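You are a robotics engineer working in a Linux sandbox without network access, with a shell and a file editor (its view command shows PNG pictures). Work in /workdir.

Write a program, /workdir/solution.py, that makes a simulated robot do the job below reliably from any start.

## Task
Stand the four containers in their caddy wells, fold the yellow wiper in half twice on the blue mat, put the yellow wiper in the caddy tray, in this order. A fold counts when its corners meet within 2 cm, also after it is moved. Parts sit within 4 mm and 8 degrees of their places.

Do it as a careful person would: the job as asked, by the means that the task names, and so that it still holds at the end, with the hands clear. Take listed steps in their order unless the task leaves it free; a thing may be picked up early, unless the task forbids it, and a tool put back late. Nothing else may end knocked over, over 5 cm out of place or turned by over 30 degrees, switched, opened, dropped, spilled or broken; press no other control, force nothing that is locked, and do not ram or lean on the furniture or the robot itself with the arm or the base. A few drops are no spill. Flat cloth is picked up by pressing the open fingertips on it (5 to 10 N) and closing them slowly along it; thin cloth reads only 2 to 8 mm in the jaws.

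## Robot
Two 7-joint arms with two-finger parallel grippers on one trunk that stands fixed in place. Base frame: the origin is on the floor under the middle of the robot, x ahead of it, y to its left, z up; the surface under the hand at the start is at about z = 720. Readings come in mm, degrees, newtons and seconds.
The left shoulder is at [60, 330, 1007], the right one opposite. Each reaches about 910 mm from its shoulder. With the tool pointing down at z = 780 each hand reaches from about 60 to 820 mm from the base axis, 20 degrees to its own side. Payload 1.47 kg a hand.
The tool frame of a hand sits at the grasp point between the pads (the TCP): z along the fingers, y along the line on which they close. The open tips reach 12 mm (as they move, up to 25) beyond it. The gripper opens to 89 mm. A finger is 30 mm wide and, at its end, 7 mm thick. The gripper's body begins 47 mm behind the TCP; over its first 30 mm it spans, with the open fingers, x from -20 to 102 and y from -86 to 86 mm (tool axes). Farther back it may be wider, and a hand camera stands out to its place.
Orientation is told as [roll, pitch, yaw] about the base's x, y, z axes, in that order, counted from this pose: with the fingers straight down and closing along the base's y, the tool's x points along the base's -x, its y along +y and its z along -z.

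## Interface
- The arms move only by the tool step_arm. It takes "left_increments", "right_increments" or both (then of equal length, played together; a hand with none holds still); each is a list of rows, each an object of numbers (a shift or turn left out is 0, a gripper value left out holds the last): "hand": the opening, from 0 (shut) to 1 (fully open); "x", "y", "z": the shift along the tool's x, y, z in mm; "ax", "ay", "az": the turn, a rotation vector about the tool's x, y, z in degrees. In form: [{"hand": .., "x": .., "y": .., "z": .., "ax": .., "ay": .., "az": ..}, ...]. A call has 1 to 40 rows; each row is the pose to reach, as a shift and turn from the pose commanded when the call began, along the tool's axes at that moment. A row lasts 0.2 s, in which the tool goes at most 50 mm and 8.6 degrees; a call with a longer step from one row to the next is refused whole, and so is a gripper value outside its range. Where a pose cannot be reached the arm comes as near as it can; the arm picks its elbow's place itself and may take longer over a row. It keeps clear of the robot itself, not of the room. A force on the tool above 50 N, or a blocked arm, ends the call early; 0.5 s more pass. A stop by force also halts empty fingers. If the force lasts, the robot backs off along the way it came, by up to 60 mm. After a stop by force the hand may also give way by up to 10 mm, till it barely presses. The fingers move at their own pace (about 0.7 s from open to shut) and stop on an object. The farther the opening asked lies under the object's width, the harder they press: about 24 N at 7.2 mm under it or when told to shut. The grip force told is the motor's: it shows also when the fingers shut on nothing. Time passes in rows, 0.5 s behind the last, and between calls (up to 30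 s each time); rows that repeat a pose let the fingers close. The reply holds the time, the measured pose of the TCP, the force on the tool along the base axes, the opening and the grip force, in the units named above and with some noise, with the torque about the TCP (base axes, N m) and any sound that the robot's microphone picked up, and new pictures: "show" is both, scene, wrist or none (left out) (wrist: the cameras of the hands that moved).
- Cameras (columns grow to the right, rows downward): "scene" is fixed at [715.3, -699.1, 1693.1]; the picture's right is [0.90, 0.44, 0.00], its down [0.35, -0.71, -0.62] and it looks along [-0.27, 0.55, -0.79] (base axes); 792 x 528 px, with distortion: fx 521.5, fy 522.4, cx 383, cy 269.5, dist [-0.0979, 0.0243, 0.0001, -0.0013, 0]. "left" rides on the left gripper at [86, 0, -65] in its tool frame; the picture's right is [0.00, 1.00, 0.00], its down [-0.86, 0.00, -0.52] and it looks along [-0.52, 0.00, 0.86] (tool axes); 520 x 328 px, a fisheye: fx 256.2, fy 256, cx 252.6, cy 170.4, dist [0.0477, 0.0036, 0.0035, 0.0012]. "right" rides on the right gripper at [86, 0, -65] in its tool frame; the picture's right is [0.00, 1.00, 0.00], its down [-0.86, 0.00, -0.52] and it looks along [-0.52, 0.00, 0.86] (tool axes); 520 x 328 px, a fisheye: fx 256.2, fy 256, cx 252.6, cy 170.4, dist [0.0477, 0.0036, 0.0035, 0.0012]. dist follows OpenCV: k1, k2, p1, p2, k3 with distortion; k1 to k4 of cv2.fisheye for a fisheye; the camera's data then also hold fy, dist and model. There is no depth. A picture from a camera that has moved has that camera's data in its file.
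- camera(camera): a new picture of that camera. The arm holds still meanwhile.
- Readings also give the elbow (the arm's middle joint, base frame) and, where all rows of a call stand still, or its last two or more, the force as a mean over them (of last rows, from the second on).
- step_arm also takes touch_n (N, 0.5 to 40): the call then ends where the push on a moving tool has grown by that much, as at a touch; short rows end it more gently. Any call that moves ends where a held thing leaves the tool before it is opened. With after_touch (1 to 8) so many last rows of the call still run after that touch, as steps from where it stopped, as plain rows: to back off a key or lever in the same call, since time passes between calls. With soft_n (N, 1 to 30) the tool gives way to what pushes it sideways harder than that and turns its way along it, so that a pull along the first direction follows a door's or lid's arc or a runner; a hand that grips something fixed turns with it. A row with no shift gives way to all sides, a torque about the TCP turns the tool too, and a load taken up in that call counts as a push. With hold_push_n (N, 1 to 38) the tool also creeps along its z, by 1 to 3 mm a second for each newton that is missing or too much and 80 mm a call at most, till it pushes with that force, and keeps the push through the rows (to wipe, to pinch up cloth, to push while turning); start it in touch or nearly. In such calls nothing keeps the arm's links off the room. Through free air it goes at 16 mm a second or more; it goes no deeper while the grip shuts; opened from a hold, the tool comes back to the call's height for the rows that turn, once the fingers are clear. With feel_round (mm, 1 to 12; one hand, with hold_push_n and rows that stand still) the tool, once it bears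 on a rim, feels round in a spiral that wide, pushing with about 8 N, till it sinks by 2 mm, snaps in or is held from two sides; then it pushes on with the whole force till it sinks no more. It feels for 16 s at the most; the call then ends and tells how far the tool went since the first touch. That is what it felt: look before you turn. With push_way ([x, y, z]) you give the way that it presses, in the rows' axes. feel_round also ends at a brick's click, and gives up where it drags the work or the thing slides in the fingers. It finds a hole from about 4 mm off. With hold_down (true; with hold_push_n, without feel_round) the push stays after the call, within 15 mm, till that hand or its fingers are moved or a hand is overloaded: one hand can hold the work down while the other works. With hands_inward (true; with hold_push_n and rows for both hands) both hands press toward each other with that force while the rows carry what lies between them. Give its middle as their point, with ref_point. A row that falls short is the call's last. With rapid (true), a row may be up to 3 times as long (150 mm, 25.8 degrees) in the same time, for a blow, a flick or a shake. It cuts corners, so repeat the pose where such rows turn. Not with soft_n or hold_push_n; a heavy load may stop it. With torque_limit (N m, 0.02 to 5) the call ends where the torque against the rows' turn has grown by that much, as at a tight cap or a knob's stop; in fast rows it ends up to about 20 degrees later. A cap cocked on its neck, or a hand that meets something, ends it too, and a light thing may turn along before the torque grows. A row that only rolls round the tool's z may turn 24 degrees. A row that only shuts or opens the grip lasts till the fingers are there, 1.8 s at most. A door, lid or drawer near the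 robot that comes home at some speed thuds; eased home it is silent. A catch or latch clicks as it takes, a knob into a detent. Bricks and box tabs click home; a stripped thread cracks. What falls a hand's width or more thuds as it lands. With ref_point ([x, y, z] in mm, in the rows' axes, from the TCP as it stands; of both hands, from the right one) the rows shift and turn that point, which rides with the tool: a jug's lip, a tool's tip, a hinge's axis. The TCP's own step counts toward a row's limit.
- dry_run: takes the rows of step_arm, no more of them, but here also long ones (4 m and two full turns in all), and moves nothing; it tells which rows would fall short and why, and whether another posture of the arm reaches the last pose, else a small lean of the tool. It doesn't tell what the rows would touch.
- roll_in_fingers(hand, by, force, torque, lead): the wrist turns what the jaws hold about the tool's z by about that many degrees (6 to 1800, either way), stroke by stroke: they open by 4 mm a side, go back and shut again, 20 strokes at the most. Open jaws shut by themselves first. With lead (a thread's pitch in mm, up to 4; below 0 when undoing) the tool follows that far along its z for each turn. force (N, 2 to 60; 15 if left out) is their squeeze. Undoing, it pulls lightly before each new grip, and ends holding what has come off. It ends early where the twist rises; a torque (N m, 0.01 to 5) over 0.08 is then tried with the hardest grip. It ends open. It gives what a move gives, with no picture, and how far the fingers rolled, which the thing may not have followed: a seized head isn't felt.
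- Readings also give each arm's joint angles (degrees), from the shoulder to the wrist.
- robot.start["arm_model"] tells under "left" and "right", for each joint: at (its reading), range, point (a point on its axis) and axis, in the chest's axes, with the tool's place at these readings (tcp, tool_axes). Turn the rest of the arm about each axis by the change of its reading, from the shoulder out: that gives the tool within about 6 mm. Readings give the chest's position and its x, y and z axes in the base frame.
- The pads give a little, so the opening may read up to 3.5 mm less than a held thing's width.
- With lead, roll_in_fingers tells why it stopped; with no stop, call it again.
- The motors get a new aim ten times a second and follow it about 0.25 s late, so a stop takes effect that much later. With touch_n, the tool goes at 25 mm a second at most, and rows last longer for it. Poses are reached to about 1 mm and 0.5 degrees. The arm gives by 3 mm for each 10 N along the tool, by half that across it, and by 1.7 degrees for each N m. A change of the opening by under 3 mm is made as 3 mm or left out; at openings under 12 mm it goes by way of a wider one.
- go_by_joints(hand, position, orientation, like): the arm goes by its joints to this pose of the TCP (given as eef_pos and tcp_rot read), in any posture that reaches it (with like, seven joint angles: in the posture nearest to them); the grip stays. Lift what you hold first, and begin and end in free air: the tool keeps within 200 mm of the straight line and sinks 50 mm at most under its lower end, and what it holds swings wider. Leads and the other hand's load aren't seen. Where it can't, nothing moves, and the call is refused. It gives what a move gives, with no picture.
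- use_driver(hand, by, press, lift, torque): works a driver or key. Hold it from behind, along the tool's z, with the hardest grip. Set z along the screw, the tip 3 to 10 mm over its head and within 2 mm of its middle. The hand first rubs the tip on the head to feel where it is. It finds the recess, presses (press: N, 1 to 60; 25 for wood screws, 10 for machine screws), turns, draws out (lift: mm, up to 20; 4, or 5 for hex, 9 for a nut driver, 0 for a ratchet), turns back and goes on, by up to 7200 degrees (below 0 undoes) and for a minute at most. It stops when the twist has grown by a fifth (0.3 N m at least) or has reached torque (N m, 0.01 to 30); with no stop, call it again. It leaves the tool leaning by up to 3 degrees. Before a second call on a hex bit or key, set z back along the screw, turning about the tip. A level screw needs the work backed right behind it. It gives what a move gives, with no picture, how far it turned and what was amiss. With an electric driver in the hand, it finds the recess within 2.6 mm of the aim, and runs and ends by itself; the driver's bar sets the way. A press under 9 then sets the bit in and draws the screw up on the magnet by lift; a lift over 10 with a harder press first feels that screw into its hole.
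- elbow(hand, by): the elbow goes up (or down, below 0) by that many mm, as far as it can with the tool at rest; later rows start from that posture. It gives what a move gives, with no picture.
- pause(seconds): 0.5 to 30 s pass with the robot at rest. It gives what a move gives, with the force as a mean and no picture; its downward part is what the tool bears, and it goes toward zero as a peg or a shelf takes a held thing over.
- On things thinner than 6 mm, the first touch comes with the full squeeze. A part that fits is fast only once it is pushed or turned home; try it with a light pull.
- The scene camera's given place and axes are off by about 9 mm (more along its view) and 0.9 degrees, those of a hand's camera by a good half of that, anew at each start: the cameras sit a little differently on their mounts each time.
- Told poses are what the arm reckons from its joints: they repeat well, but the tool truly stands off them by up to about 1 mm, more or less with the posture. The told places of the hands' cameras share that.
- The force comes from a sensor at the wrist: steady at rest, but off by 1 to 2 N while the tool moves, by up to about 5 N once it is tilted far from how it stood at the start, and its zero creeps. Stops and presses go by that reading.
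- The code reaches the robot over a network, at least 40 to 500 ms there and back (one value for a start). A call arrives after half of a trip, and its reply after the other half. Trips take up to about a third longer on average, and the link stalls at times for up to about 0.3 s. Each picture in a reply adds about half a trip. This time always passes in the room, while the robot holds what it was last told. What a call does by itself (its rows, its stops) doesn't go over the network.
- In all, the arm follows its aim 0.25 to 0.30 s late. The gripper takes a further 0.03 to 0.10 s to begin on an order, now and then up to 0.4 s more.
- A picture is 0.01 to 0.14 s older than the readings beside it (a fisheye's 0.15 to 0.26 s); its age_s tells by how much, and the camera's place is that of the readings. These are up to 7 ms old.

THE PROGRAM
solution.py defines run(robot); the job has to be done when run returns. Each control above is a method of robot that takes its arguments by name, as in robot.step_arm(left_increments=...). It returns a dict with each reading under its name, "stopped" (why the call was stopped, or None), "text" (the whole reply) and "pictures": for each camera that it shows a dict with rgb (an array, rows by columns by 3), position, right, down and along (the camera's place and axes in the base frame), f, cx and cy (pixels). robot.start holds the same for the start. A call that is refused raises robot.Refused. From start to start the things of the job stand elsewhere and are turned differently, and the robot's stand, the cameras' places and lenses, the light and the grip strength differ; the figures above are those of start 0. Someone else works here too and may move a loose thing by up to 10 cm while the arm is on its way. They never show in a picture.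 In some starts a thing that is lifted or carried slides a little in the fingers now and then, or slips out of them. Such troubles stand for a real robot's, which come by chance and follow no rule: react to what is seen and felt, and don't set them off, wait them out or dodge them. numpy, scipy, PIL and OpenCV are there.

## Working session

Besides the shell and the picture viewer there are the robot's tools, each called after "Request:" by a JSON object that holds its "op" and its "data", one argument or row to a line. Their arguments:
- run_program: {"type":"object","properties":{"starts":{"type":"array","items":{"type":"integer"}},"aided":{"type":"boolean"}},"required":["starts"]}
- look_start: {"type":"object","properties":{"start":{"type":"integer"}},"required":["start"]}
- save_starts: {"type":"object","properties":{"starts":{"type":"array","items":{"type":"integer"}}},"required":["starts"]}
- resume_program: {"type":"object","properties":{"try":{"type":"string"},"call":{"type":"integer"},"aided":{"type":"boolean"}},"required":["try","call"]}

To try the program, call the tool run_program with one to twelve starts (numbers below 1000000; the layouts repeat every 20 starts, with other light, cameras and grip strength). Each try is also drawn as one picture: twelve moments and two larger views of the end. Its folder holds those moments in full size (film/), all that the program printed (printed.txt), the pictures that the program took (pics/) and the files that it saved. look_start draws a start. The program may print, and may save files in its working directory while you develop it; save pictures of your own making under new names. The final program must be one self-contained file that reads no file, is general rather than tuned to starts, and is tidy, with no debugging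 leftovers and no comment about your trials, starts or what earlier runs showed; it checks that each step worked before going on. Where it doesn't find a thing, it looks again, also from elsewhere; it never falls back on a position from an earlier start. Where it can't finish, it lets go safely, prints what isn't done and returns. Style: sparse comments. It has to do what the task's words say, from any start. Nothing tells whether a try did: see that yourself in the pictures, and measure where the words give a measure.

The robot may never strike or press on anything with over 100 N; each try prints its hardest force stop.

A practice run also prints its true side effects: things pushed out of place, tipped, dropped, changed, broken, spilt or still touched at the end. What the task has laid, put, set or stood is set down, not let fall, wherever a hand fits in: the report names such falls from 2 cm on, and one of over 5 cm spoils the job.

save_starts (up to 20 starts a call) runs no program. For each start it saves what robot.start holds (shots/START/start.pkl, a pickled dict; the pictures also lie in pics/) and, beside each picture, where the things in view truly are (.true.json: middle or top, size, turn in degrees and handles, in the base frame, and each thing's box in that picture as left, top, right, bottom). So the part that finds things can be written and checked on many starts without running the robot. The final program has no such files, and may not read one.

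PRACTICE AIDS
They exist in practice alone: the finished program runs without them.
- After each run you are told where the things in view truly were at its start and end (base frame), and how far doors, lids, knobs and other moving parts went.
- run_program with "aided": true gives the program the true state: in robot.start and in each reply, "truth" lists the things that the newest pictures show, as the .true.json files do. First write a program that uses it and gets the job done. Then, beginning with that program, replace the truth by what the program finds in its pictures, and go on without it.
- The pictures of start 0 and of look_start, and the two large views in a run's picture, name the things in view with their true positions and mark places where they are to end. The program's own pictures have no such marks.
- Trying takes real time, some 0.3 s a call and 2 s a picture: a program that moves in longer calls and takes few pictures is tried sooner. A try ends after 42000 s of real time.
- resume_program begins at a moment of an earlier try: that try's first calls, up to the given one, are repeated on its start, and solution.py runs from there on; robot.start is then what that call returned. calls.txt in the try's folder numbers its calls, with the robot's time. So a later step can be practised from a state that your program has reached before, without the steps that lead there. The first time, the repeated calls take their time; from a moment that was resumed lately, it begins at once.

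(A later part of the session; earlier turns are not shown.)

```bash
cd /workdir; sed -n 290,540p src/p3_bench.py
```

```text
        vias = np.vstack([ends.mean(0), vias[np.argsort(norm(vias - ends[0]) + norm(vias - ends[1]))[:120]]])
        for levels in sorted(itertools.combinations_with_replacement(heights + container.grasp, 2), key=max):
            first, last = (Pose(*p, z, yaw) for p, z, yaw in zip(ends, levels, yaws))
            if not (reachable(hand, first, 4) and reachable(hand, last, 4)):
                continue
            tight = self.bench.clearance([first, last], 2 * container.radius, obstacles, container).min()
            for via, turn in itertools.product(vias, (0.5, 1, 0)):
                corners = first, Pose(*via, last.z, first.yaw + turn * (last.yaw - first.yaw)), last
                poses = np.vstack([np.linspace(a, b, 16) for a, b in zip(corners, corners[1:])])
                if reachable(hand, corners[1], 4) and self.bench.clearance(
                        poses, 2 * container.radius, obstacles, container).min() > np.clip(tight - 2, 3, 14):
                    return corners
        raise Trouble(f"there is no clear way for the {container.name}")

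    def carry(self, hand, container, goal, heights):
        way = self.route(hand, container, goal, heights)
        note("  route", np.round(way).tolist())  #D
        for pose, speed in zip(way, (80, 160, 160)):
            self.arms.go({hand: pose}, speed=speed)
            self.bench.standing[container] = np.array(pose[:2])
            if not self.holds(hand, container) or pose is way[0] and self.sag(hand, container) > 12:
                raise Trouble(f"the {container.name} slipped")

    def free_spot(self, hand, container):
        """A clear place on the mat, near the hand, where the right hand can take the container."""
        bench, here = self.bench, np.array(self.arms.pose(hand)[:2])
        obstacles = bench.obstacles(container)
        spots = plane_grid([bench.middle, 0], (165, 330), 15.0).reshape(-1, 2)
        room = norm(spots[:, None] - obstacles[:, :2]).min(1) - container.radius
        room[bench.in_tray(spots)] = 0
        cost = norm(spots - here) + 0.5 * spots[:, 1] + 8 * np.maximum(70 - room, 0)
        for k in np.argsort(cost):
            taken = self.best_grasp("right", container, spots[k], 270) if room[k] > 20 else None
            if taken and taken[1] > 15 and reach_margin("right", taken[0]._replace(z=TRAVEL_Z)) > 30:
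                put = self.best_grasp(hand, container, spots[k], self.arms.pose(hand).yaw)
                if put and put[1] > 15:
                    return put[0]
        raise Trouble("there is no free place on the mat")

    def let_go(self, hand, container):
        self.arms.grip([hand], self.opening(container) - 8)
        self.arms.rise([hand], TRAVEL_Z, speed=150)

    def set_down(self, hand, container, spare=0.0):
        goal = self.free_spot(hand, container)
        self.carry(hand, container, goal, MAT_Z + spare + np.array([18, 62, 160]))
        if self.arms.pose(hand).z > goal.z + 50:
            self.arms.move({hand: goal._replace(z=goal.z + 45)}, speed=100)
        touched = self.arms.feel_down(hand, goal.z - 8, 3)
        note("  set", touched, self.arms.pose(hand).z - goal.z, self.arms.read(hand, "force"))  #D
        self.let_go(hand, container)

    def seat_pose(self, container):
        bench = self.bench
        poses = [Pose(*bench.well(container), CADDY_FLOOR + container.grasp, bench.caddy[2] + yaw) for yaw in (270, 90)]
        gaps = bench.clearance(poses, self.opening(container) - 8, bench.obstacles(container))
        return poses[int(gaps[0] < min(gaps[1], 8))]

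    def check_caddy(self, view):
        caddy, share = fit_caddy([view], self.bench.caddy)
        note("  caddy", caddy - self.bench.caddy, share)  #D
        if share < 0.25:
            caddy, share = find_caddy(view, self.bench.caddy[:2], 110)
        moved = share >= 0.3 and norm(caddy[:2] - self.bench.caddy[:2]) + 2.5 * abs(caddy[2] - self.bench.caddy[2]) > 2
        if moved:
            self.bench.caddy = caddy
        return moved

    def insert(self, container):
        """Lower the held container into its well; tells whether it went down to the floor."""
        arms = self.arms
        for _ in range(3):
            seat = self.seat_pose(container)
            self.carry("right", container, seat, WELL_TOP + np.array([32, 140]))
            if self.sag("right", container) > 4:
                return False
            arms.go({"right": seat._replace(z=seat.z + 55)}, speed=100, rest=2)
            if not self.check_caddy(self.bench.look("right")):
                break
        arms.feel_down("right", seat.z + 36, 3, 25)
        arms.move({"right": seat._replace(z=arms.pose("right").z)})
        touched = arms.move({"right": seat._replace(z=seat.z - 5)}, speed=14, touch_n=4)
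        note("  down", bool(touched), np.array(arms.pose("right")) - seat, arms.read("right", "force"))  #D
        for radius in (4, 8, None):
            if not self.holds("right", container):
                raise Trouble(f"the {container.name} slipped")
            short = arms.pose("right").z - seat.z
            if short < 14 or short - self.sag("right", container) < 14:
                return True
            if radius:
                arms.send({"right": [{"z": 0.0}] * 2}, hold_push_n=8, feel_round=radius)
                note("  feel", np.array(arms.pose("right")) - seat, arms.state["text"][-300:])  #D
        return False

    def raising(self, container, middle, angle):
        """Poses that take a lying container with a slanted hand, turn it upright and set it down."""
        ground = self.bench.ground(middle)
        length = min(0.57 * container.height, 62) + 31 - container.radius
        take = Pose(*(middle + heading(angle) * (length - container.height / 2)), ground + 31, angle, 45)
        high = take._replace(z=ground + length + 30)
        return [take, high, high._replace(pitch=0), high._replace(pitch=-45), take._replace(z=ground + length, pitch=-45)]

    def can_raise(self, hand, container, middle, angle):
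        bench, poses = self.bench, self.raising(container, middle, angle)
        return (not bench.in_tray(middle, -60) and bench.on_mat(np.array(poses[0][:2]), 45)
                and all(reachable(hand, p, 30, 125) for p in poses + [poses[0]._replace(z=TRAVEL_Z)])
                and bench.clearance(poses, JAW_SPAN, bench.obstacles(container)).min() > 15)

    def look_at_lying(self, container):
        """The hand that reaches the lying container, and its grasp from above after a look from there."""
        bench = self.bench
        for _ in range(3):
            middle, angle = bench.lying[container]
            options = [(h, within_reach(h, Pose(*middle, bench.ground(middle) + 28, angle + turn), 178))
                       for h in HANDS for turn in (0, 180)]
            options = [(h, p._replace(z=p.z + 0.4 * norm(p[4:]))) for h, p in options if reachable(h, p, 0) and norm(p[4:]) < 17]
            if not options:
                break
            gaps = bench.clearance([p for _, p in options], self.opening(container), bench.obstacles(container))
            ease = [0.02 * reach_margin(h, p) - abs(p.roll) - 0.3 * abs(p.pitch) for h, p in options]
            hand, grasp = options[np.argmax(np.minimum(gaps, 15) + ease)]
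            self.arms.park([OTHER[hand]])
            view = bench.look_from({hand: within_reach(hand, grasp._replace(z=TRAVEL_Z))})[hand]
            if not bench.note_lying(view, container, middle, 120):
                break
            seen, heads = bench.lying[container]
            if norm(seen - middle) < 15 and abs(wrap(heads - angle)) < 15:
                return hand, Pose(*(grasp[:2] + seen - middle), grasp.z, grasp.yaw + wrap(heads - angle), *grasp[4:])
        raise Trouble(f"the {container.name} cannot be taken where it lies")

    def take_lying(self, hand, container, grasp):
        self.arms.go({hand: within_reach(hand, grasp._replace(z=TRAVEL_Z))}, opening=self.opening(container))
        self.arms.go({hand: grasp._replace(z=grasp.z + 70)}, speed=120)
        self.arms.feel_down(hand, grasp.z, 5, 25)
        self.arms.grip([hand], 2 * container.radius - 9)
        if not self.holds(hand, container):
            raise Trouble(f"the {container.name} is not in the fingers")

    def lay_for_raising(self, hand, container, grasp):
        """Move a lying container to where a slanted hand has room for it."""
        bench = self.bench
        middle, angle = bench.lying[container]
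        spots = plane_grid([bench.middle, 0], (150, 510), 30.0).reshape(-1, 2)
        spots = spots[norm(spots[:, None] - bench.obstacles(container)[:, :2]).min(1) > 95]
        for spot, heads in itertools.product(spots[np.argsort(norm(spots - middle))], (90, 270, 135, 225, 180)):
            goal = Pose(*spot, grasp.z + MAT_Z - bench.ground(middle), grasp.yaw + heads - angle, *grasp[4:])
            if (reachable(hand, goal) and reachable(hand, goal._replace(z=TRAVEL_Z), 25)
                    and self.can_raise(hand, container, spot, heads)):
                break
        else:
            raise Trouble(f"there is no room to stand the {container.name} up")
        self.take_lying(hand, container, grasp)
        for pose in (self.arms.pose(hand)._replace(z=TRAVEL_Z), goal._replace(z=TRAVEL_Z), goal._replace(z=goal.z + 25)):
            self.arms.go({hand: within_reach(hand, pose, 170)}, speed=130)
        self.arms.feel_down(hand, goal.z - 3, 3)
        self.let_go(hand, container)
        bench.lying[container] = spot, heads

    def stand_up(self, container):
        bench, arms = self.bench, self.arms
        for _ in range(3):
            hand, grasp = self.look_at_lying(container)
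            hands = [h for h in (hand, *HANDS) if self.can_raise(h, container, *bench.lying[container])]
            if hands:
                break
            self.lay_for_raising(hand, container, grasp)
        else:
            raise Trouble(f"the {container.name} cannot be stood up")
        hand = hands[0]
        take, *turn, put = self.raising(container, *bench.lying[container])
        arms.park([OTHER[hand]])
        self.take_lying(hand, container, take)
        for pose in turn:
            arms.go({hand: pose}, speed=80)
        arms.feel_down(hand, put.z - 10, 3)
        arms.grip([hand], self.opening(container))
        arms.move({hand: Pose(*(put[:2] - 60 * heading(put.yaw)), put.z + 60, *put[3:])}, speed=80)
        arms.park([hand])
        del bench.lying[container]
        bench.standing[container] = put[:2] + (31 - container.radius) * heading(put.yaw)

    def stand(self, container):
        bench = self.bench
        if self.choose_hand(container)[1] == "left":
            self.pick("left", container)
            self.set_down("left", container)
        self.pick("right", container)
        if not self.insert(container):
            self.gripped = self.bands("right", container)
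            self.set_down("right", container, 30)
            raise Trouble(f"the {container.name} did not go into its well")
        self.let_go("right", container)
        bench.standing.pop(container)
        bench.seated.add(container)

    def confirm(self):
        """Look at the wells, from a second side too where a container does not show."""
        bench = self.bench
        doubtful = set(bench.seated)
        for spot, yaw in (((0, 10), 270), ((20, -40), 90), ((190, 0), 180)):
            if doubtful:
                pose = view_pose(bench.caddy[:2] + turned(spot, bench.caddy[2]), 370, yaw, 15)
                view = bench.look_from({"right": pose})["right"]
                self.check_caddy(view)
                doubtful = {c for c in doubtful if not self.is_seated(view, c)}
        bench.seated -= doubtful

    def empty_hands(self):
        """Set down what a hand still holds, where it is, and come clear."""
        arms = self.arms
        for hand in HANDS:
            if arms.width(hand) > 15 and arms.read(hand, "gripper_force") > 5:
                arms.feel_down(hand, MAT_Z + 28, 3, 25)
            arms.grip([hand], min(arms.width(hand) + 18, JAW_SPAN))
        arms.rise(HANDS, TRAVEL_Z, speed=100)

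    def run(self):
        bench, tries = self.bench, self.tries
        while True:
            left = [c for c in CONTAINERS if c not in bench.seated and tries[c] < CONTAINER_TRIES]
            if not left:
                self.confirm()
                self.lost = {c for c in CONTAINERS if c not in bench.seated and tries[c] < CONTAINER_TRIES}
                if not self.lost:
                    return
                continue
            container = left[0]
            try:
                for container in [c for c in left if c in self.lost]:
                    self.search(container)
                    self.lost.remove(container)
                container = max(left, key=self.urgency)
                note("STAND", container.name, self.arms.state["t"])  #D
                if container in bench.lying:
                    self.stand_up(container)
                if container in bench.standing:
                    self.stand(container)
                tries[container] += 1
            except Trouble as trouble:
                note("TROUBLE", str(trouble)[:90], np.array(self.arms.pose("left")), np.array(self.arms.pose("right")), self.arms.state["t"])  #D
                tries[container] += 1
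                self.lost.add(container)
                self.empty_hands()
```

```bash
cd /workdir; sed -n 1,330p src/p4_cloth.py
```

```text
# ---------------------------------------------------------------- the wiper

PINCH_OPENING, WIDE_OPENING = 44.0, 80.0
HANG_HEIGHT = 312.0
SPREAD_ROUNDS, FOLD_TRIES = 24, 14
# What the jaws read on a ridge of one layer and of two.
ONE_LAYER, TWO_LAYERS = (1.95, 4.6), (3.3, 8.0)

# The fingertips of both hands, on a line that runs from the right to the left one. `left` and `right` are the yaws
# counted from that line, so that 0 and 180 have the cameras face each other; `lean` tips the fingers across the line
# and `splay` toward each other.
Pair = namedtuple("Pair", "x y line gap height left right lean splay", defaults=(0.0, 0.0))

# A place to take the wiper: `out` points away from the cloth, `belief` is how likely it is one of its own corners.
Hold = namedtuple("Hold", "tip out depth belief")


def pair_poses(pair):
    poses = {}
    for hand in HANDS:
        out = SIDE[hand] * heading(pair.line)
        upright = over_mat(pair[:2] + pair.gap / 2 * out, pair.height, pair.line + getattr(pair, hand))
        poses[hand] = tilted(upright, pair.lean * heading(pair.line - 90) - pair.splay * out)
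    return poses


def pair_of(left, right):
    middle, across = (fingertips(left) + fingertips(right)) / 2, (fingertips(left) - fingertips(right))[:2]
    line = wrap(bearing(across) - 90) + 90
    return Pair(*middle[:2], line, norm(across), middle[2] - MAT_Z, left.yaw - line, right.yaw - line)


def shifted(pair, ahead, **changes):
    """The pair, moved across its line."""
    x, y = np.array(pair[:2]) + ahead * heading(pair.line - 90)
    return pair._replace(x=x, y=y, **changes)


def splay_for(gap):
    return 0.3 * max(236 - gap, 0)


def hands_apart(poses):
    """Whether two upright hands, each taken as four discs, keep clear of each other and of the other arm."""
    for hand, other in itertools.permutations(HANDS):
        arm = np.linspace(SHOULDER[other][:2], poses[other][:2], 20)
        if norm(arm - poses[hand][:2]).min() < 0.6 * (arm_span(other, poses[other]) - 350):
            return False
    centres, radii = np.array([(0, 0), (-68, 0), (0, 62), (0, -62)]), np.array([60, 44, 30, 30])
    left, right = (pose[:2] + turned(centres, pose.yaw) for pose in poses.values())
    return (norm(left[:, None] - right) > radii[:, None] + radii).all()


class Wiper:
    """Looks at the wiper and handles it with one hand or both."""

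    def __init__(self, bench):
        self.bench, self.arms = bench, bench.arms
        self.spot = bench.heap.mean(0) if len(bench.heap) else np.array([bench.middle, 0.0])
        self.near_edge = bench.middle - MAT_DEPTH / 2
        bench.heap = np.zeros((0, 2))

    @property
    def lane(self):
        """The y at which the open wiper lies clear of the caddy."""
        return max(0.0, self.bench.obstacles()[:, 1].max() + 224)

    def look(self, hands=HANDS):
        """The wiper's outline, from over its middle."""
        elsewhere = [np.array([self.bench.middle - 30, y]) for y in (-250, 300, 30)]
        for attempt in range(7):
            options = [(h, view_pose(self.spot, 400 + 10 * attempt, yaw)) for h in hands for yaw in (180, 150, 210)]
            hand, pose = max(options, key=lambda o: min(reach_margin(*o), 40) - 0.1 * abs(o[1].yaw - 180) - SIDE[o[0]])
            self.make_room([OTHER[hand]], self.spot[1])
            view = self.bench.look_from({hand: within_reach(hand, pose)})[hand]
            try:
                outline = Outline(view, self.spot, self.near_edge, self.bench.ground(self.spot) + 2)
            except Trouble:
                if not elsewhere:
                    raise
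                self.spot = elsewhere.pop()
                continue
            shift, self.spot = norm(outline.middle - self.spot), outline.middle
            show(outline)  #D
            if shift < 90 and (outline.whole or attempt > 2):
                return outline
        raise Trouble("the wiper cannot be seen whole")

    def make_room(self, hands, y):
        """Take these hands well to their own sides of y."""
        aside = {h: self.arms.pose(h)._replace(x=400, y=y + 350 * SIDE[h], z=980, pitch=0, roll=0) for h in hands
                 if SIDE[h] * (self.arms.pose(h).y - y) < 330}
        self.arms.rise(aside, TRAVEL_Z)
        if aside:
            self.arms.move({h: p._replace(yaw=azimuth(h, p) + 180 + np.clip(wrist_turn(h, p), -110, 110))
                            for h, p in aside.items()}, speed=240)

    def held(self, hand):
        return 0.7 < self.arms.width(hand) < 16

    def can_touch(self, hand, pose, opening=PINCH_OPENING):
        bench = self.bench
        return (reachable(hand, pose, 8, 150) and pose.x > self.near_edge + 8
                and bench.clearance([pose], opening, bench.obstacles())[0] > 4)

    def can_take(self, pair):
        return all(self.can_touch(h, pose) for h, pose in pair_poses(pair).items())

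    def reach_down(self, poses, opening, travel=TRAVEL_Z):
        """Bring the fingertips to poses just over the wiper, from above."""
        arms = self.arms
        over = {h: p._replace(z=travel) for h, p in poses.items()}
        if len(poses) == 2:
            pair = pair_of(*over.values())
            over = pair_poses(pair._replace(gap=max(pair.gap, 250)))
        arms.rise(poses, travel)
        arms.raise_elbows()
        arms.go({h: within_reach(h, p) for h, p in over.items()}, opening=opening, speed=240)
        arms.raise_elbows()
        arms.go({h: p._replace(z=p.z + 45) for h, p in poses.items()})
        arms.go(poses, speed=90)

    def press(self, hands, push):
        """Close the fingers slowly, pressing them down with this force."""
        arms, options = self.arms, {"hold_push_n": push} if push else {}
        for _ in range(3):
            start = max(arms.width(h) for h in hands)
            ramp = np.r_[[start] * 4, np.arange(start - 7, 13, -7), 0]
            if not arms.send({h: [{"hand": min(float(w) / JAW_SPAN, 1.0)} for w in ramp] for h in hands}, **options):
                break
        if min(arms.read(h, "gripper_force") for h in hands) < 12:
            arms.grip(hands, 0)
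        note("  press", {h: (arms.width(h), float(arms.pose(h).z)) for h in hands})  #D

    def pinch(self, poses, opening=PINCH_OPENING, push=8):
        self.reach_down(poses, opening)
        self.press(poses, push)
        if not all(self.held(h) for h in poses):
            raise Trouble("the fingers gathered no cloth")

    def reads(self, hands, widths):
        return all(widths[0] < self.arms.width(h) < widths[1] for h in hands)

    def unpinch(self, hands, opening=PINCH_OPENING):
        """Open the fingers while pressing them down, which draws the ridge flat again."""
        ramp = np.r_[np.arange(14, opening, 7), opening + 5, opening + 5] / JAW_SPAN
        self.arms.send({h: [{"hand": min(float(w), 1.0)} for w in ramp] for h in hands}, hold_push_n=7)
        for z in (765, 790):
            self.arms.rise(hands, z)

    def draw(self, hand, poses, speed=80.0):
        """Move one hand through these poses, holding the wiper."""
        for pose in poses:
            self.arms.go({hand: within_reach(hand, pose)}, speed=speed)
            if not self.held(hand):
                raise Trouble("the wiper slipped out")

    def pair(self):
        return pair_of(*(self.arms.pose(h) for h in HANDS))

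    def sweep(self, pairs, speed=110.0, hands=HANDS):
        """Move the hands through these places, holding the wiper."""
        tracks = {h: [] for h in hands}
        for a, b in zip(np.array(pairs), np.array(pairs[1:])):
            way = Pair(*(b - a))
            turn = max(abs(way.line + way.left), abs(way.line + way.right), abs(way.line)) + norm(way[-2:])
            steps = int(np.ceil(max(norm([way.x, way.y, way.gap, way.height]) / (0.2 * speed), turn / 6, 1)))
            for share in np.linspace(0, 1, steps + 1)[1:]:
                for hand in hands:
                    tracks[hand].append(within_reach(hand, pair_poses(Pair(*(a + (b - a) * share)))[hand]))
        self.spot = np.array(pairs[-1][:2])
        if self.arms.play(tracks) or not all(self.held(h) for h in hands):
            raise Trouble("the wiper slipped out")
        if any(norm(self.arms.read(h, "eef_pos") - tracks[h][-1][:3]) > 14 for h in hands):
            raise Trouble("the hands fell short")

    def over_the_edge(self, hang, low):
        """The way down in front of the bench and back over its edge, which wipes out hems and pleats."""
        back = hang._replace(x=self.near_edge - 45, line=90, lean=-22)
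        return [back, back._replace(height=low), shifted(back, 150, height=min(low, 70))]

    def release(self, hands, opening=22.0):
        self.arms.grip(hands, opening)
        self.arms.rise(hands, TRAVEL_Z)

    def let_go(self):
        """Draw whatever is still held down onto the mat and open the hands."""
        arms = self.arms
        holding = [h for h in HANDS if self.held(h) and arms.pose(h).z > 790]
        free = [h for h in HANDS if h not in holding]
        if free:
            self.release(free, PINCH_OPENING)
        if holding:
            poses = {h: arms.pose(h) for h in holding}
            middle = np.mean([fingertips(p) for p in poses.values()], 0)
            shift = np.array([min(self.bench.middle, 560), self.lane + 60]) - middle[:2]
            shift = shift * min(1, (middle[2] - MAT_Z) / max(norm(shift), 1))
            self.make_room(free, middle[1] + shift[1] / 2)
            arms.move({h: within_reach(h, Pose(*(p[:2] + shift), 765, *p[3:])) for h, p in poses.items()}, speed=110)
            self.spot = middle[:2] + shift / 2
            self.release(holding, PINCH_OPENING)
        arms.park(HANDS)


class Spreading:
    """Lays the wiper out hand over hand.

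    Hung from one corner and any other place and then drawn onto the mat, it trails a neighbouring corner.
    The hand at the first corner keeps its hold while the other one takes that second corner.
    """

    def __init__(self, wiper):
        self.wiper, self.arms, self.bench = wiper, wiper.arms, wiper.bench
        self.chance = np.random.default_rng(0)
        self.holding = {}
        self.passes = 0

    @staticmethod
    def holds(outline):
        """The tips of the outline, and places along it that are no corner."""
        points = outline.points
        found = [Hold(c.tip, bearing(-c.legs.sum(0)), 18, c.quality + 0.4 * (c.tip[0] < points[:, 0].min() + 25))
                 for c in outline.corners()]
        normals = bearing((np.roll(points, -20, 0) - np.roll(points, 20, 0)).T) - 90
        return found + [Hold(p, out, 24, 0.0) for p, out in zip(points[::30], normals[::30])
                        if outline.at(outline.depth, [p - 24 * heading(out)])[0] > 17]

    def grips(self, hand, hold):
        """The poses in which this hand can take a hold, with its camera over the cloth."""
        spot = hold.tip - hold.depth * heading(hold.out)
        poses = (wound(hand, over_mat(spot, 8, hold.out + turn)) for turn in (0, 20, -20, 40, -40))
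        return (pose for pose in poses if self.wiper.can_touch(hand, pose) and self.has_room(hand, pose))

    def has_room(self, hand, pose):
        if not self.holding:
            return True
        held = self.arms.pose(OTHER[hand])
        span = np.subtract(pose[:2], held[:2])
        return norm(span) > 145 and SIDE[hand] * span[1] > 0 and hands_apart({hand: pose, OTHER[hand]: held})

    def first_holds(self, outline, near):
        """Hands and holds, first those well inside a side of the wiper and some way from this point."""
        holds = sorted(self.holds(outline), key=lambda hold: (hold.belief > 0, abs(norm(hold.tip - near) - 80)))
        return [(hand, hold._replace(depth=1.7 * hold.depth)) for hold in holds for hand in HANDS[::1 if hold.tip[1] > 0 else -1]]

    def next_holds(self, outline, anchor):
        """The free hand and its holds, first the one that is most likely the corner next to the held one."""
        held = self.arms.pose(anchor)[:2]

        def worth(hold):
            distance = norm(hold.tip - held)
            return hold.belief - max(distance - 340, 0) / 80 - max(250 - distance, 0) / 300 + 0.04 * self.chance.normal()

        return [(OTHER[anchor], hold) for hold in sorted(self.holds(outline), key=worth, reverse=True)]

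    def take(self, options):
        """Take the first hold within reach. Farther from the edge, the fingers get only the top one of several layers."""
        wiper = self.wiper
        hand, hold = next(((h, hold) for h, hold in options if any(self.grips(h, hold))), (None, None))
        if hand is None:
            raise Trouble("the wiper cannot be taken where it lies")
        note("  HOLD", hand, hold.tip, hold.out, float(hold.belief), "span", 0, "true", nearest_true(hold.tip))  #D
        if not self.holding:
            self.arms.park([OTHER[hand]])
        pose = next(self.grips(hand, hold))
        wiper.reach_down({hand: pose}, PINCH_OPENING, 840 if self.holding else TRAVEL_Z)
        wiper.press([hand], 7)
        for depth in (hold.depth + 5, 46 if hold.depth < 30 else 24):
            deeper = Pose(*(hold.tip - depth * heading(hold.out)), *pose[2:])
            if wiper.reads([hand], ONE_LAYER) or not (wiper.can_touch(hand, deeper) and self.has_room(hand, deeper)):
                break
            wiper.unpinch([hand])
            self.arms.go({hand: deeper._replace(z=785)}, opening=PINCH_OPENING)
            self.arms.go({hand: deeper}, speed=90)
            wiper.press([hand], 7)
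        if not wiper.held(hand):
            raise Trouble("the fingers gathered no cloth")
        belief = (hold.belief + 0.2) * (1 if wiper.reads([hand], ONE_LAYER) else 0.4)
        self.holding = {hand: belief, **{h: 0.5 * earlier for h, earlier in self.holding.items()}}

    def stretch(self, pair):
        """Draw the hands apart till the cloth between them is taut."""
        def pull():
            return (self.arms.read("right", "force") - self.arms.read("left", "force"))[:2] @ heading(pair.line) / 2
        slack = pull()
        while pull() - slack < 0.9 and pair.gap < 385:
            wider = pair._replace(gap=pair.gap + (6 if 245 < pair.gap < 285 else 10))
            self.wiper.sweep([pair, wider], 60)
            pair = wider
        note("  stretch", pair.gap, pull(), slack)  #D
        return pair._replace(gap=pair.gap - 7)

    def hang(self):
        """Lift the wiper so that it hangs free, and taut where both hands hold it."""
        wiper = self.wiper
        hang = Pair(wiper.near_edge / 2 + 280, wiper.lane + 80, 90, 260, HANG_HEIGHT, 0, 180)
        newest = next(iter(self.holding))
        if len(self.holding) == 1:
            wiper.draw(newest, [self.arms.pose(newest)._replace(z=MAT_Z + 400), pair_poses(hang)[newest]], 150)
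            return hang
        take = wiper.pair()
        gap, inward = take.gap - 15, getattr(hang, newest)
        high = take._replace(x=np.clip(take.x, 400, 560), height=190, gap=gap, splay=splay_for(gap))
        hang = hang._replace(gap=gap, splay=high.splay, **{newest: np.clip(getattr(take, newest), inward - 40, inward + 40)})
        wiper.sweep([take, take._replace(height=50, splay=high.splay), high, hang], 130)
        return self.stretch(hang)

    def lay(self, hang, anchor):
        """Draw the hanging wiper over the bench's edge onto the mat."""
        wiper = self.wiper
        right = wiper.lane + (55 if anchor == "right" else max(140 - hang.gap, -85))
        start = hang._replace(y=right + hang.gap / 2, splay=splay_for(hang.gap))
        end = start._replace(x=min(wiper.near_edge + 325, 725 - np.clip(hang.gap - 280, 0, 70)), height=20)
        self.arms.raise_elbows(self.holding)
        wiper.sweep([hang, *wiper.over_the_edge(start, 120), end], hands=self.holding)
        wiper.spot = np.array(shifted(end, -135)[:2])
        return end

    def put_down(self, hand, end):
        """Let go of a hold, brushing it outward so that it comes to lie flat."""
        self.arms.grip([hand], 11 + self.arms.width(hand))
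        clear = pair_poses(shifted(end, 24, gap=end.gap + 48, height=12))[hand]
        self.arms.move({hand: within_reach(hand, clear)}, speed=40)
        self.wiper.release([hand], 34)
        del self.holding[hand]

    def draw_aside(self, anchor):
        """Swing the trailing end toward the free hand, and leave the cloth slack."""
```

```bash
cd /workdir; sed -n 330,620p src/p4_cloth.py; cat dev/dbg.py
```

```text
        """Swing the trailing end toward the free hand, and leave the cloth slack."""
        side, tip = SIDE[anchor], fingertips(self.arms.pose(anchor))[:2]
        out, slack = (over_mat(tip + shift, 20, 180 - 125 * side) for shift in ((-15, 170 * side), (-27, 153 * side)))
        self.wiper.draw(anchor, [out, tilted(slack, (0, -22 * (anchor == "left")))])

    def look_beside(self, anchor):
        wiper, hand = self.wiper, OTHER[anchor]
        spot = np.array([max(wiper.near_edge + 160, 420), self.arms.pose(anchor).y - 240 * SIDE[anchor]])
        self.arms.raise_elbows()
        view = self.bench.look_from({hand: within_reach(hand, view_pose(spot, 400, 180))})[hand]
        outline = Outline(view, spot, wiper.near_edge)
        show(outline)  #D
        return outline

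    @staticmethod
    def crossing(outline, length):
        """The pair at both sides of the wiper, this far from its near edge; None unless that edge lies whole."""
        tips = sorted((c.tip for c in outline.corners() if c.quality > 0.4), key=lambda tip: tip[0])[:2]
        if len(tips) < 2 or abs(norm(tips[0] - tips[1]) - CLOTH + 3) > 10:
            return None
        ends = []
        for tip, way in zip(sorted(tips, key=lambda tip: -tip[1]), (-1, 1)):
            side = np.roll(outline.points, -norm(outline.points - tip).argmin(), 0)[::way]
            ends.append(side[np.argmax(norm(side - tip) > length - 1)])
        left, right = ends
        return Pair(*(left + right) / 2, bearing(left - right), norm(left - right) - 28, 8, 180, 180)

    def midline(self, outline):
        """The pair at both ends of the middle line, if the wiper lies flat to well beyond it."""
        take, beyond = (self.crossing(outline, length) for length in (CLOTH / 2, 205))
        if take: note("  midline?", self.crossing(outline, 1).gap + 28, take.gap + 28, beyond.gap + 28, np.array(take))  #D
        flat = take and all(CLOTH - short < pair.gap + 28 < CLOTH + 8 for pair, short in ((take, 18), (beyond, 23)))
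        return take if flat and self.wiper.can_take(take) else None

    def hemline(self, outline):
        take = self.crossing(outline, CLOTH / 8)
        return take if take and take.gap > 235 and self.wiper.can_take(take) else None

    def turn_over(self, take):
        """Lift the wiper along its near edge, so that it hangs without pleats, and lay it out from there."""
        wiper = self.wiper
        wiper.pinch(pair_poses(take))
        self.holding = dict.fromkeys(HANDS, 1.0)
        hang = take._replace(x=take.x + 40, line=90, gap=CLOTH - 30, height=275)
        wiper.sweep([wiper.pair(), take._replace(gap=hang.gap, height=50), hang])
        peek("turn hang")  #D
        self.lay(hang, "left")
        self.holding = {}
        wiper.release(HANDS, 34)

    def hand_over(self):
        """Lay the wiper out from the new hold, and keep only the better hold unless a whole edge has come to lie."""
        hang, anchor = self.hang(), max(self.holding, key=self.holding.get)
        peek("hang")  #D
        end = self.lay(hang, anchor)
        if len(self.holding) == 2:
            self.put_down(OTHER[anchor], end)
            if 215 < end.gap < 300 and self.hemline(self.look_beside(anchor)):
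                self.put_down(anchor, end)
        if self.holding:
            self.draw_aside(anchor)

    def round(self, near):
        """Take a new hold and lay the wiper out again, unless it is ready to be folded."""
        if self.holding:
            self.passes += 1
            if self.passes > 6:
                raise Trouble("a pleat does not come out")
            anchor, = self.holding
            self.take(self.next_holds(self.look_beside(anchor), anchor))
        else:
            outline, self.passes = self.wiper.look(), 0
            if take := self.midline(outline):
                return take
            if take := self.hemline(outline):
                return self.turn_over(take)
            self.take(self.first_holds(outline, self.chance.choice(outline.points) if near is None else near))
        return self.hand_over()

    def run(self, near):
        """Spread the wiper, beginning near a point if one is given; gives the pair that takes it for the first fold."""
        self.holding = {}
        for count in range(SPREAD_ROUNDS):
            note("ROUND", count, "t", self.arms.state["t"], self.holding); time_up(self.arms.state["t"] + (0 if count else 150))  #D
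            try:
                if take := self.round(None if count else near):
                    return take
            except Trouble as trouble:
                note("TROUBLE", str(trouble), self.arms.state["t"]); dump(self.arms)  #D
                print(f"Taking the wiper anew, since {trouble}.")
                self.holding = {}
                self.wiper.let_go()
        raise Trouble("the wiper does not lie flat")


class Folding:
    """Folds the wiper in half by lifting it at both ends of the fold line and laying the halves down together."""

    def __init__(self, wiper):
        self.wiper, self.arms = wiper, wiper.arms

    def gather(self, take, opening, push, widths):
        """Pinch the fold line, and again if a ridge has jammed in the fingers or lacks a layer."""
        wiper = self.wiper
        wiper.pinch(pair_poses(take), opening, push)
        for change in (-4, 2):
            if not wiper.reads(HANDS, widths):
                wiper.unpinch(HANDS, opening)
                wiper.pinch(pair_poses(take), opening + change, push)

    def first(self, take):
        """Leaves a strip that points away from the robot, with the fold on its right."""
        wiper = self.wiper
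        self.gather(take, PINCH_OPENING, 8, (1.7, 3.8))
        hang = take._replace(height=158, gap=CLOTH - 30)
        wiper.sweep([wiper.pair(), hang], 80)
        peek("fold hang")  #D
        radius, pivot = 228, max(wiper.lane - 20, wiper.near_edge - 320)
        high, low, _ = wiper.over_the_edge(hang._replace(y=pivot + radius), 55)
        arc = [Pair(*((low.x, pivot) + radius * heading(line)), line, *low[3:]) for line in np.linspace(90, 12, 14)]
        end = shifted(arc[-1], 50, height=12, lean=-25)
        wiper.sweep([hang, high, low], 120)
        wiper.sweep([*arc, end], 90)
        wiper.release(HANDS)
        wiper.spot = np.array(shifted(end, -62)[:2])

    def strip_middle(self):
        """The pair at both ends of the line across the strip's middle."""
        outline = self.wiper.look()
        middle, turn, size = outline.rectangle()
        flaw = np.abs((np.abs(turned(outline.points - middle, -turn)) - size / 2).max(1)).max()
        spans("strip flaw %.1f" % flaw, turn, None, False)  #D
        if np.any(np.abs(size - [CLOTH, CLOTH / 2 - 2]) > 8) or flaw > 8:
            raise Trouble("the first fold is uneven")
        return Pair(*(middle - 2 * heading(turn + 90)), turn + 90, 114, 3, 180, 0, splay=1)

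    def second(self):
        """Leaves a packet with the new fold on its far side. A wide pinch takes both layers alike."""
        wiper, take = self.wiper, self.strip_middle()
        self.gather(take, WIDE_OPENING, variant(), TWO_LAYERS)
        wiper.bench.look("left"); spans("pinched v%d" % _D["n"], take.line - 90, take[:2], False)  #D
        hang = take._replace(height=150, splay=4)
        high, low, _ = wiper.over_the_edge(hang._replace(y=wiper.lane + 40), 55)
        laid = [shifted(low, ahead, height=13, lean=-30) for ahead in (130, 260)]
        wiper.sweep([take, hang, high, low, shifted(low, 70), *laid], 80)
        wiper.release(HANDS)
        wiper.spot = np.array(shifted(laid[-1], -50)[:2])


class Packet:
    """The twice folded wiper. Its diagonal runs from the closed corner to the tip, where the four loose ones lie."""

    def __init__(self, wiper):
        self.wiper, self.arms, self.bench = wiper, wiper.arms, wiper.bench
        self.diagonal = 135.0
        self.outline = self.tip = self.stagger = None

    def is_square(self):
        self.outline = outline = self.wiper.look()
        _, turn, size = outline.rectangle()
        self.diagonal += wrap(turn + 45 - self.diagonal, 90)
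        self.tip = outline.tips(self.diagonal).mean(0)
        inside = self.tip - 30 * heading(self.diagonal)
        width = sum(np.median(outline.extent(inside, self.diagonal + way, [-6, 0, 6])) for way in (-45, 135))
        self.stagger = max(width - CLOTH / 2 + 4, 0)
        note("  PACKET size", size, "stagger", self.stagger, "heel", norm(np.subtract(*outline.tips(self.diagonal + 90))), "diagonal", self.diagonal, "true", stack3(self))  #D
        return np.all(np.abs(size - CLOTH / 2) < 14)

    def at_tip(self, depth, height):
        return over_mat(self.tip - depth * heading(self.diagonal), height, self.diagonal)

    def measure(self, hand):
        """How far the corners are fanned out, seen from above, and how far one stands up, seen from low down."""
        bench, out, ground = self.bench, heading(self.diagonal), self.bench.ground(self.tip) + 1
        self.wiper.make_room([OTHER[hand]], self.tip[1])
        above, low = (bench.look_from({hand: within_reach(hand, pose)}, rise=False)[hand] for pose in
                      (view_pose(self.tip - 15 * out, 175, self.diagonal), view_pose(self.tip - 165 * out, 80, self.diagonal, -25)))
        self.arms.rise([hand], 800)
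        tips = Outline(above, self.tip, self.wiper.near_edge, ground).tips(self.diagonal)
        self.tip = tips.mean(0)
        seen = Outline(low, self.tip, self.wiper.near_edge, ground).extent(low.origin[:2], self.diagonal, np.arange(-24, 25, 2)).max()
        curl = (1 - ((tips - low.origin[:2]) @ out).max() / seen) * (low.origin[2] - ground)
        note("  MEASURE v%d fan" % _D["n"], norm(tips[0] - tips[1]), "curl", curl, "true", stack3(self))  #D
        return max(norm(tips[0] - tips[1]), self.stagger), max(curl, 0)

    def smooth(self):
        """Stroke corners that stand up down toward the tip."""
        for depth, height, speed in ((36, 50, 200), (36, 11, 90), (8, 8, 40)):
            self.arms.go({"left": self.at_tip(depth, height)._replace(yaw=self.diagonal + 90)}, speed=speed, opening=0)
        self.arms.send({"left": [{"z": 0.0}] * 8}, hold_push_n=1.8)
        self.arms.rise(["left"], 800)

    def tidy(self):
        """Bring the four corners together; tells whether they meet."""
        fan, curl = self.measure("left")
        for limit in (6, 10):
            if curl > limit and fan < 16:
                self.smooth()
                fan, curl = self.measure("left")
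        return np.hypot(fan, curl) < 16.5

    def store(self):
        """Draw the wiper by its closed corner low over the rim into the tray; tells whether it lies there folded."""
        wiper, bench = self.wiper, self.bench
        spot = self.outline.tips(self.diagonal + 180).mean(0) + 13 * heading(self.diagonal)
        wiper.make_room(["left"], spot[1])
        wiper.pinch({"right": over_mat(spot, 6, self.diagonal)}, 70, 4)
        wiper.draw("right", [over_mat(spot, 30, self.diagonal)], 50)
        for goal in bench.caddy[:2] + turned([(-45, 190), (-40, -20), (-10, -58), (36, -72)], bench.caddy[2]):
            way, track = bearing(spot - goal), []
            spots = np.linspace(spot, goal, int(norm(goal - spot) / 14) + 2)
            for spot in spots[1:]:
                self.diagonal += np.degrees(norm(spots[1] - spots[0]) / 125) * np.sin(np.radians(way - self.diagonal))
                track.append(within_reach("right", tilted(over_mat(spot, 36, self.diagonal), (12, 0)), 180))
            wiper.spot = spot + 85 * heading(self.diagonal)
            if self.arms.play({"right": track}) or not wiper.held("right"):
                raise Trouble("the wiper slipped out")
        wiper.draw("right", [track[-1]._replace(z=track[-1].z - 24)], 40)
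        wiper.release(["right"], 40)
        return self.is_square() and bench.in_tray(self.outline.points, -4).all() and np.hypot(*self.measure("right")) < 19


def fold_and_store(bench):
    """Tells whether the wiper lies folded in the tray; a fold that has not come out is shaken open and made again."""
    wiper = Wiper(bench)
    spreading, folding, loose = Spreading(wiper), Folding(wiper), None
    for _ in range(FOLD_TRIES):
        try:
            take = spreading.run(loose)
            note("FLAT", wiper.arms.state["t"])  #D
            folding.first(take)
            folding.second()
            packet = Packet(wiper)
            if packet.is_square() and packet.tidy() and packet.is_square() and packet.store() and go_on():
                return True
            note("REDO", wiper.arms.state["t"])  #D
            loose = packet.tip
        except Trouble as trouble:
            note("TROUBLE", str(trouble), wiper.arms.state["t"]); dump(wiper.arms)  #D
            print(f"Trying again, since {trouble}.")
            loose = None
            wiper.let_go()
    return False


# ---------------------------------------------------------------- the job

def do_job(bench, to_do):
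    """Work off the steps in their order, striking each from the list once it is seen to be done."""
    for shift in (0, 70, -40, 130):
        try:
            bench.survey(shift)
            break
        except Trouble as trouble:
            print(f"Looking again, since {trouble}.")
    else:
        raise Trouble("the mat and the caddy were not found")
    containers = Containers(bench)
    containers.run()
    save_bench(bench); note("CLOTH", len(bench.seated), bench.arms.state["t"], bench.middle, bench.caddy)  #D
    for container in bench.seated:
        del to_do[container]
    if len(bench.seated) == len(CONTAINERS) and fold_and_store(bench):
        del to_do["wiper"]
        containers.confirm()
        to_do.update({c: f"the {c.name} has left its well" for c in CONTAINERS if c not in bench.seated})


def run(robot):
    bench = Bench(robot)
    to_do = {c: f"the {c.name} does not stand in its well" for c in CONTAINERS}
    to_do["wiper"] = "the wiper does not lie folded in the tray"
    try:
        do_job(bench, to_do)
    except (Trouble, robot.Refused) as trouble:
        print(f"Giving up, since {trouble}.")
        Containers(bench).empty_hands()
    bench.arms.park(HANDS)
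    note("RESULT", not to_do, bench.arms.state["t"])  #D
    print("Not done: " + "; ".join(to_do.values()) + "." if to_do else "Done.")


import pickle, time
np.set_printoptions(precision=1, suppress=True, linewidth=200)
_log = open("log.txt", "w")
_D = dict(n=0, truth={}, t0=time.time())
def note(*a):
    print(*[("%.2f" % x if isinstance(x, (float, np.floating)) else x) for x in a], file=_log, flush=True)
def keep(hand, reply, mount):
    _D["n"] += 1
    for t in reply.get("truth") or []:
        _D["truth"][t["name"]] = t
    pickle.dump((reply["pictures"][hand], mount, reply.get("truth")), open("v%03d_%s.pkl" % (_D["n"], hand), "wb"))
def off(c, spot):
    t = _D["truth"].get(c.name)
    return "v%d" % _D["n"], (np.round(spot - t["centre"][:2], 1).tolist() if t else None)
def corners_true():
    t = _D["truth"].get("yellow wiper")
    return np.array(t["own_corners"]) if t else None
def tell(tag):
    C = corners_true()
    if C is not None:
        note("  T", tag, str(C.astype(int).tolist()).replace(" ", ""), "d", str(np.r_[norm(C - np.roll(C, -1, 0)), norm(C[:2] - C[2:])].round().astype(int).tolist()).replace(" ", ""), _D["truth"]["yellow wiper"]["lies_open"])
def peek(tag):
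    if _D.get("aided"):
        r = _D["robot"].camera(camera="scene")
        for t in r.get("truth") or []:
            _D["truth"][t["name"]] = t
        tell(tag)
_look = Bench.look
def _look2(self, hand):
    _D["robot"], _D["aided"] = self.robot, "truth" in self.robot.start
    _D["view"] = _look(self, hand)
    return _D["view"]
Bench.look = _look2
def show(o):
    import sys; tag = sys._getframe(2).f_code.co_name; tag = sys._getframe(3).f_code.co_name if tag == 'look' else tag
    v = _D["view"]; c = o.middle; H = 225
    im = np.ascontiguousarray(v.sample(v.rgb, lift(plane_grid(c, H, 1.0), 722))[::-1, ::-1, ::-1]).astype(np.uint8)
    px = lambda p: (int(round(H - (p[1] - c[1]))), int(round(H - (p[0] - c[0]))))
    for k in o.corners():
        cv2.putText(im, "%d" % (k.quality * 100), px(k.tip - 16 * k.legs.sum(0) + [-5, 10]), 0, .5, (255, 255, 255), 1)
    C = corners_true()
    for i, p in enumerate(C if C is not None else []):
        cv2.circle(im, px(p), 2, (0, 0, 255), -1); cv2.putText(im, str(i), px(p + [3, -3, 0]), 0, .5, (0, 0, 255), 1)
    cv2.putText(im, "v%d %s (%d,%d)" % (_D["n"], tag, *c), (3, 16), 0, .55, (0, 255, 0), 2)
    cv2.imwrite("c%03d.png" % _D["n"], im)
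    tell("v%d %s" % (_D["n"], tag))
def save_bench(b):
    pickle.dump((b.mounts, b.middle, b.caddy, b.heap), open("bench.pkl", "wb"))
def load_bench(robot, path):
    b = Bench(robot)
    b.arms.state = robot.pause(seconds=0.5)
    b.mounts, b.middle, b.caddy, b.heap = pickle.load(open(path, "rb"))
    b.seated = set(CONTAINERS)
    _D["robot"], _D["aided"] = robot, "truth" in robot.start
    return b
def pairs_true(tag):
    C = corners_true()
    if C is not None:
        note("  P", tag, {"%d%d" % (i, j): (C[i] - C[j]).astype(int).tolist() for i in range(4) for j in range(i) if norm(C[i] - C[j]) < 70})
def dump(arms, tag=""):
    note("  DUMP", tag, arms.state["stopped"], [l for l in arms.state["text"].split("\n") if not l.startswith(("left_", "right_", "chest", "t:", "left joints", "right joints"))])
    for h in HANDS:
        note("    ", h, np.array(arms.pose(h)), arms.read(h, "joint angles"), arms.read(h, "elbow"), arms.width(h))
def pick_case(cases, first):
    import os
    case = cases[int(os.path.basename(os.getcwd())[:3]) - first]
    note("case", case)
    return case
def short(arms):
    for l in arms.state["text"].split("\n"):
        if "out of reach" in l or "left the tool" in l or "blocked" in l:
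            note("  SHORT", l.replace("out of reach, approached as far as the arm can", "")[:150], [np.round(arms.pose(h)).astype(int).tolist() for h in HANDS], "t", arms.state["t"])
def stack_true(p):
    C = corners_true()
    return None if C is None else (turned(C[:, :2] - p.tip, -p.diagonal).T.round().astype(int).tolist(), round(true_gap()))
def true_gap():
    C = corners_true()
    return norm(C[:, None] - C).max()
def closeups(p):
    if not p.bench.in_tray(p.middle, -60) and p.fan < 50 and np.all(np.abs(p.size - 148) < 28):
        for d in (-130, 0, 130):
            p.arms.move({"right": within_reach("right", view_pose(p.tip + d * heading(p.diagonal), 165, p.diagonal + 90))}, rest=2, speed=240)
            p.bench.look("right")
        note("  closeups", _D["n"] - 2)
def my_start():
    import os
    return int(os.getcwd().split("start")[-1])
def stack3(p):
    C = corners_true()
    if C is None: return None
    d = C - C.mean(0)
    return np.vstack([turned(d[:, :2], -p.diagonal).T, C[:, 2] - 720]).round().astype(int).tolist(), round(true_gap())
def nearest_true(tip):
    C = corners_true()
    if C is None: return None
    d = norm(C[:, :2] - tip)
    return int(d.argmin()), np.sort(d)[:2].round().tolist()
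def along_true(tip, turn):
    C = corners_true()
    return None if C is None else ((C[:, :2] - tip) @ heading(turn)).round().tolist()
def spans(tag, turn, centre=None, look=True):
    if not _D.get("aided"): return
    if look and tag != "strip":
        for t in _D["robot"].camera(camera="scene").get("truth") or []: _D["truth"][t["name"]] = t
    C = corners_true(); L = turned(C[:, :2] - (C[:, :2].mean(0) if centre is None else centre), -turn)
    note("  LOCAL", tag, str(np.c_[L, C[:, 2] - 720].round().astype(int).tolist()).replace(" ", ""))
def variant():
    _D["folds"] = _D.get("folds", 0) + 1
    v = VARIANTS[(_D["folds"] + my_start()) % len(VARIANTS)]
    note("VARIANT", v)
    return v
def go_on():
    note("PASSED", _D["folds"])
    return _D["folds"] >= FOLDS_WANTED
class TimeUp(Exception): pass
def time_up(t):
    if t > TIME_CAP: raise TimeUp()
FOLDS_WANTED, TIME_CAP, VARIANTS = 1, 1e9, [76]
```

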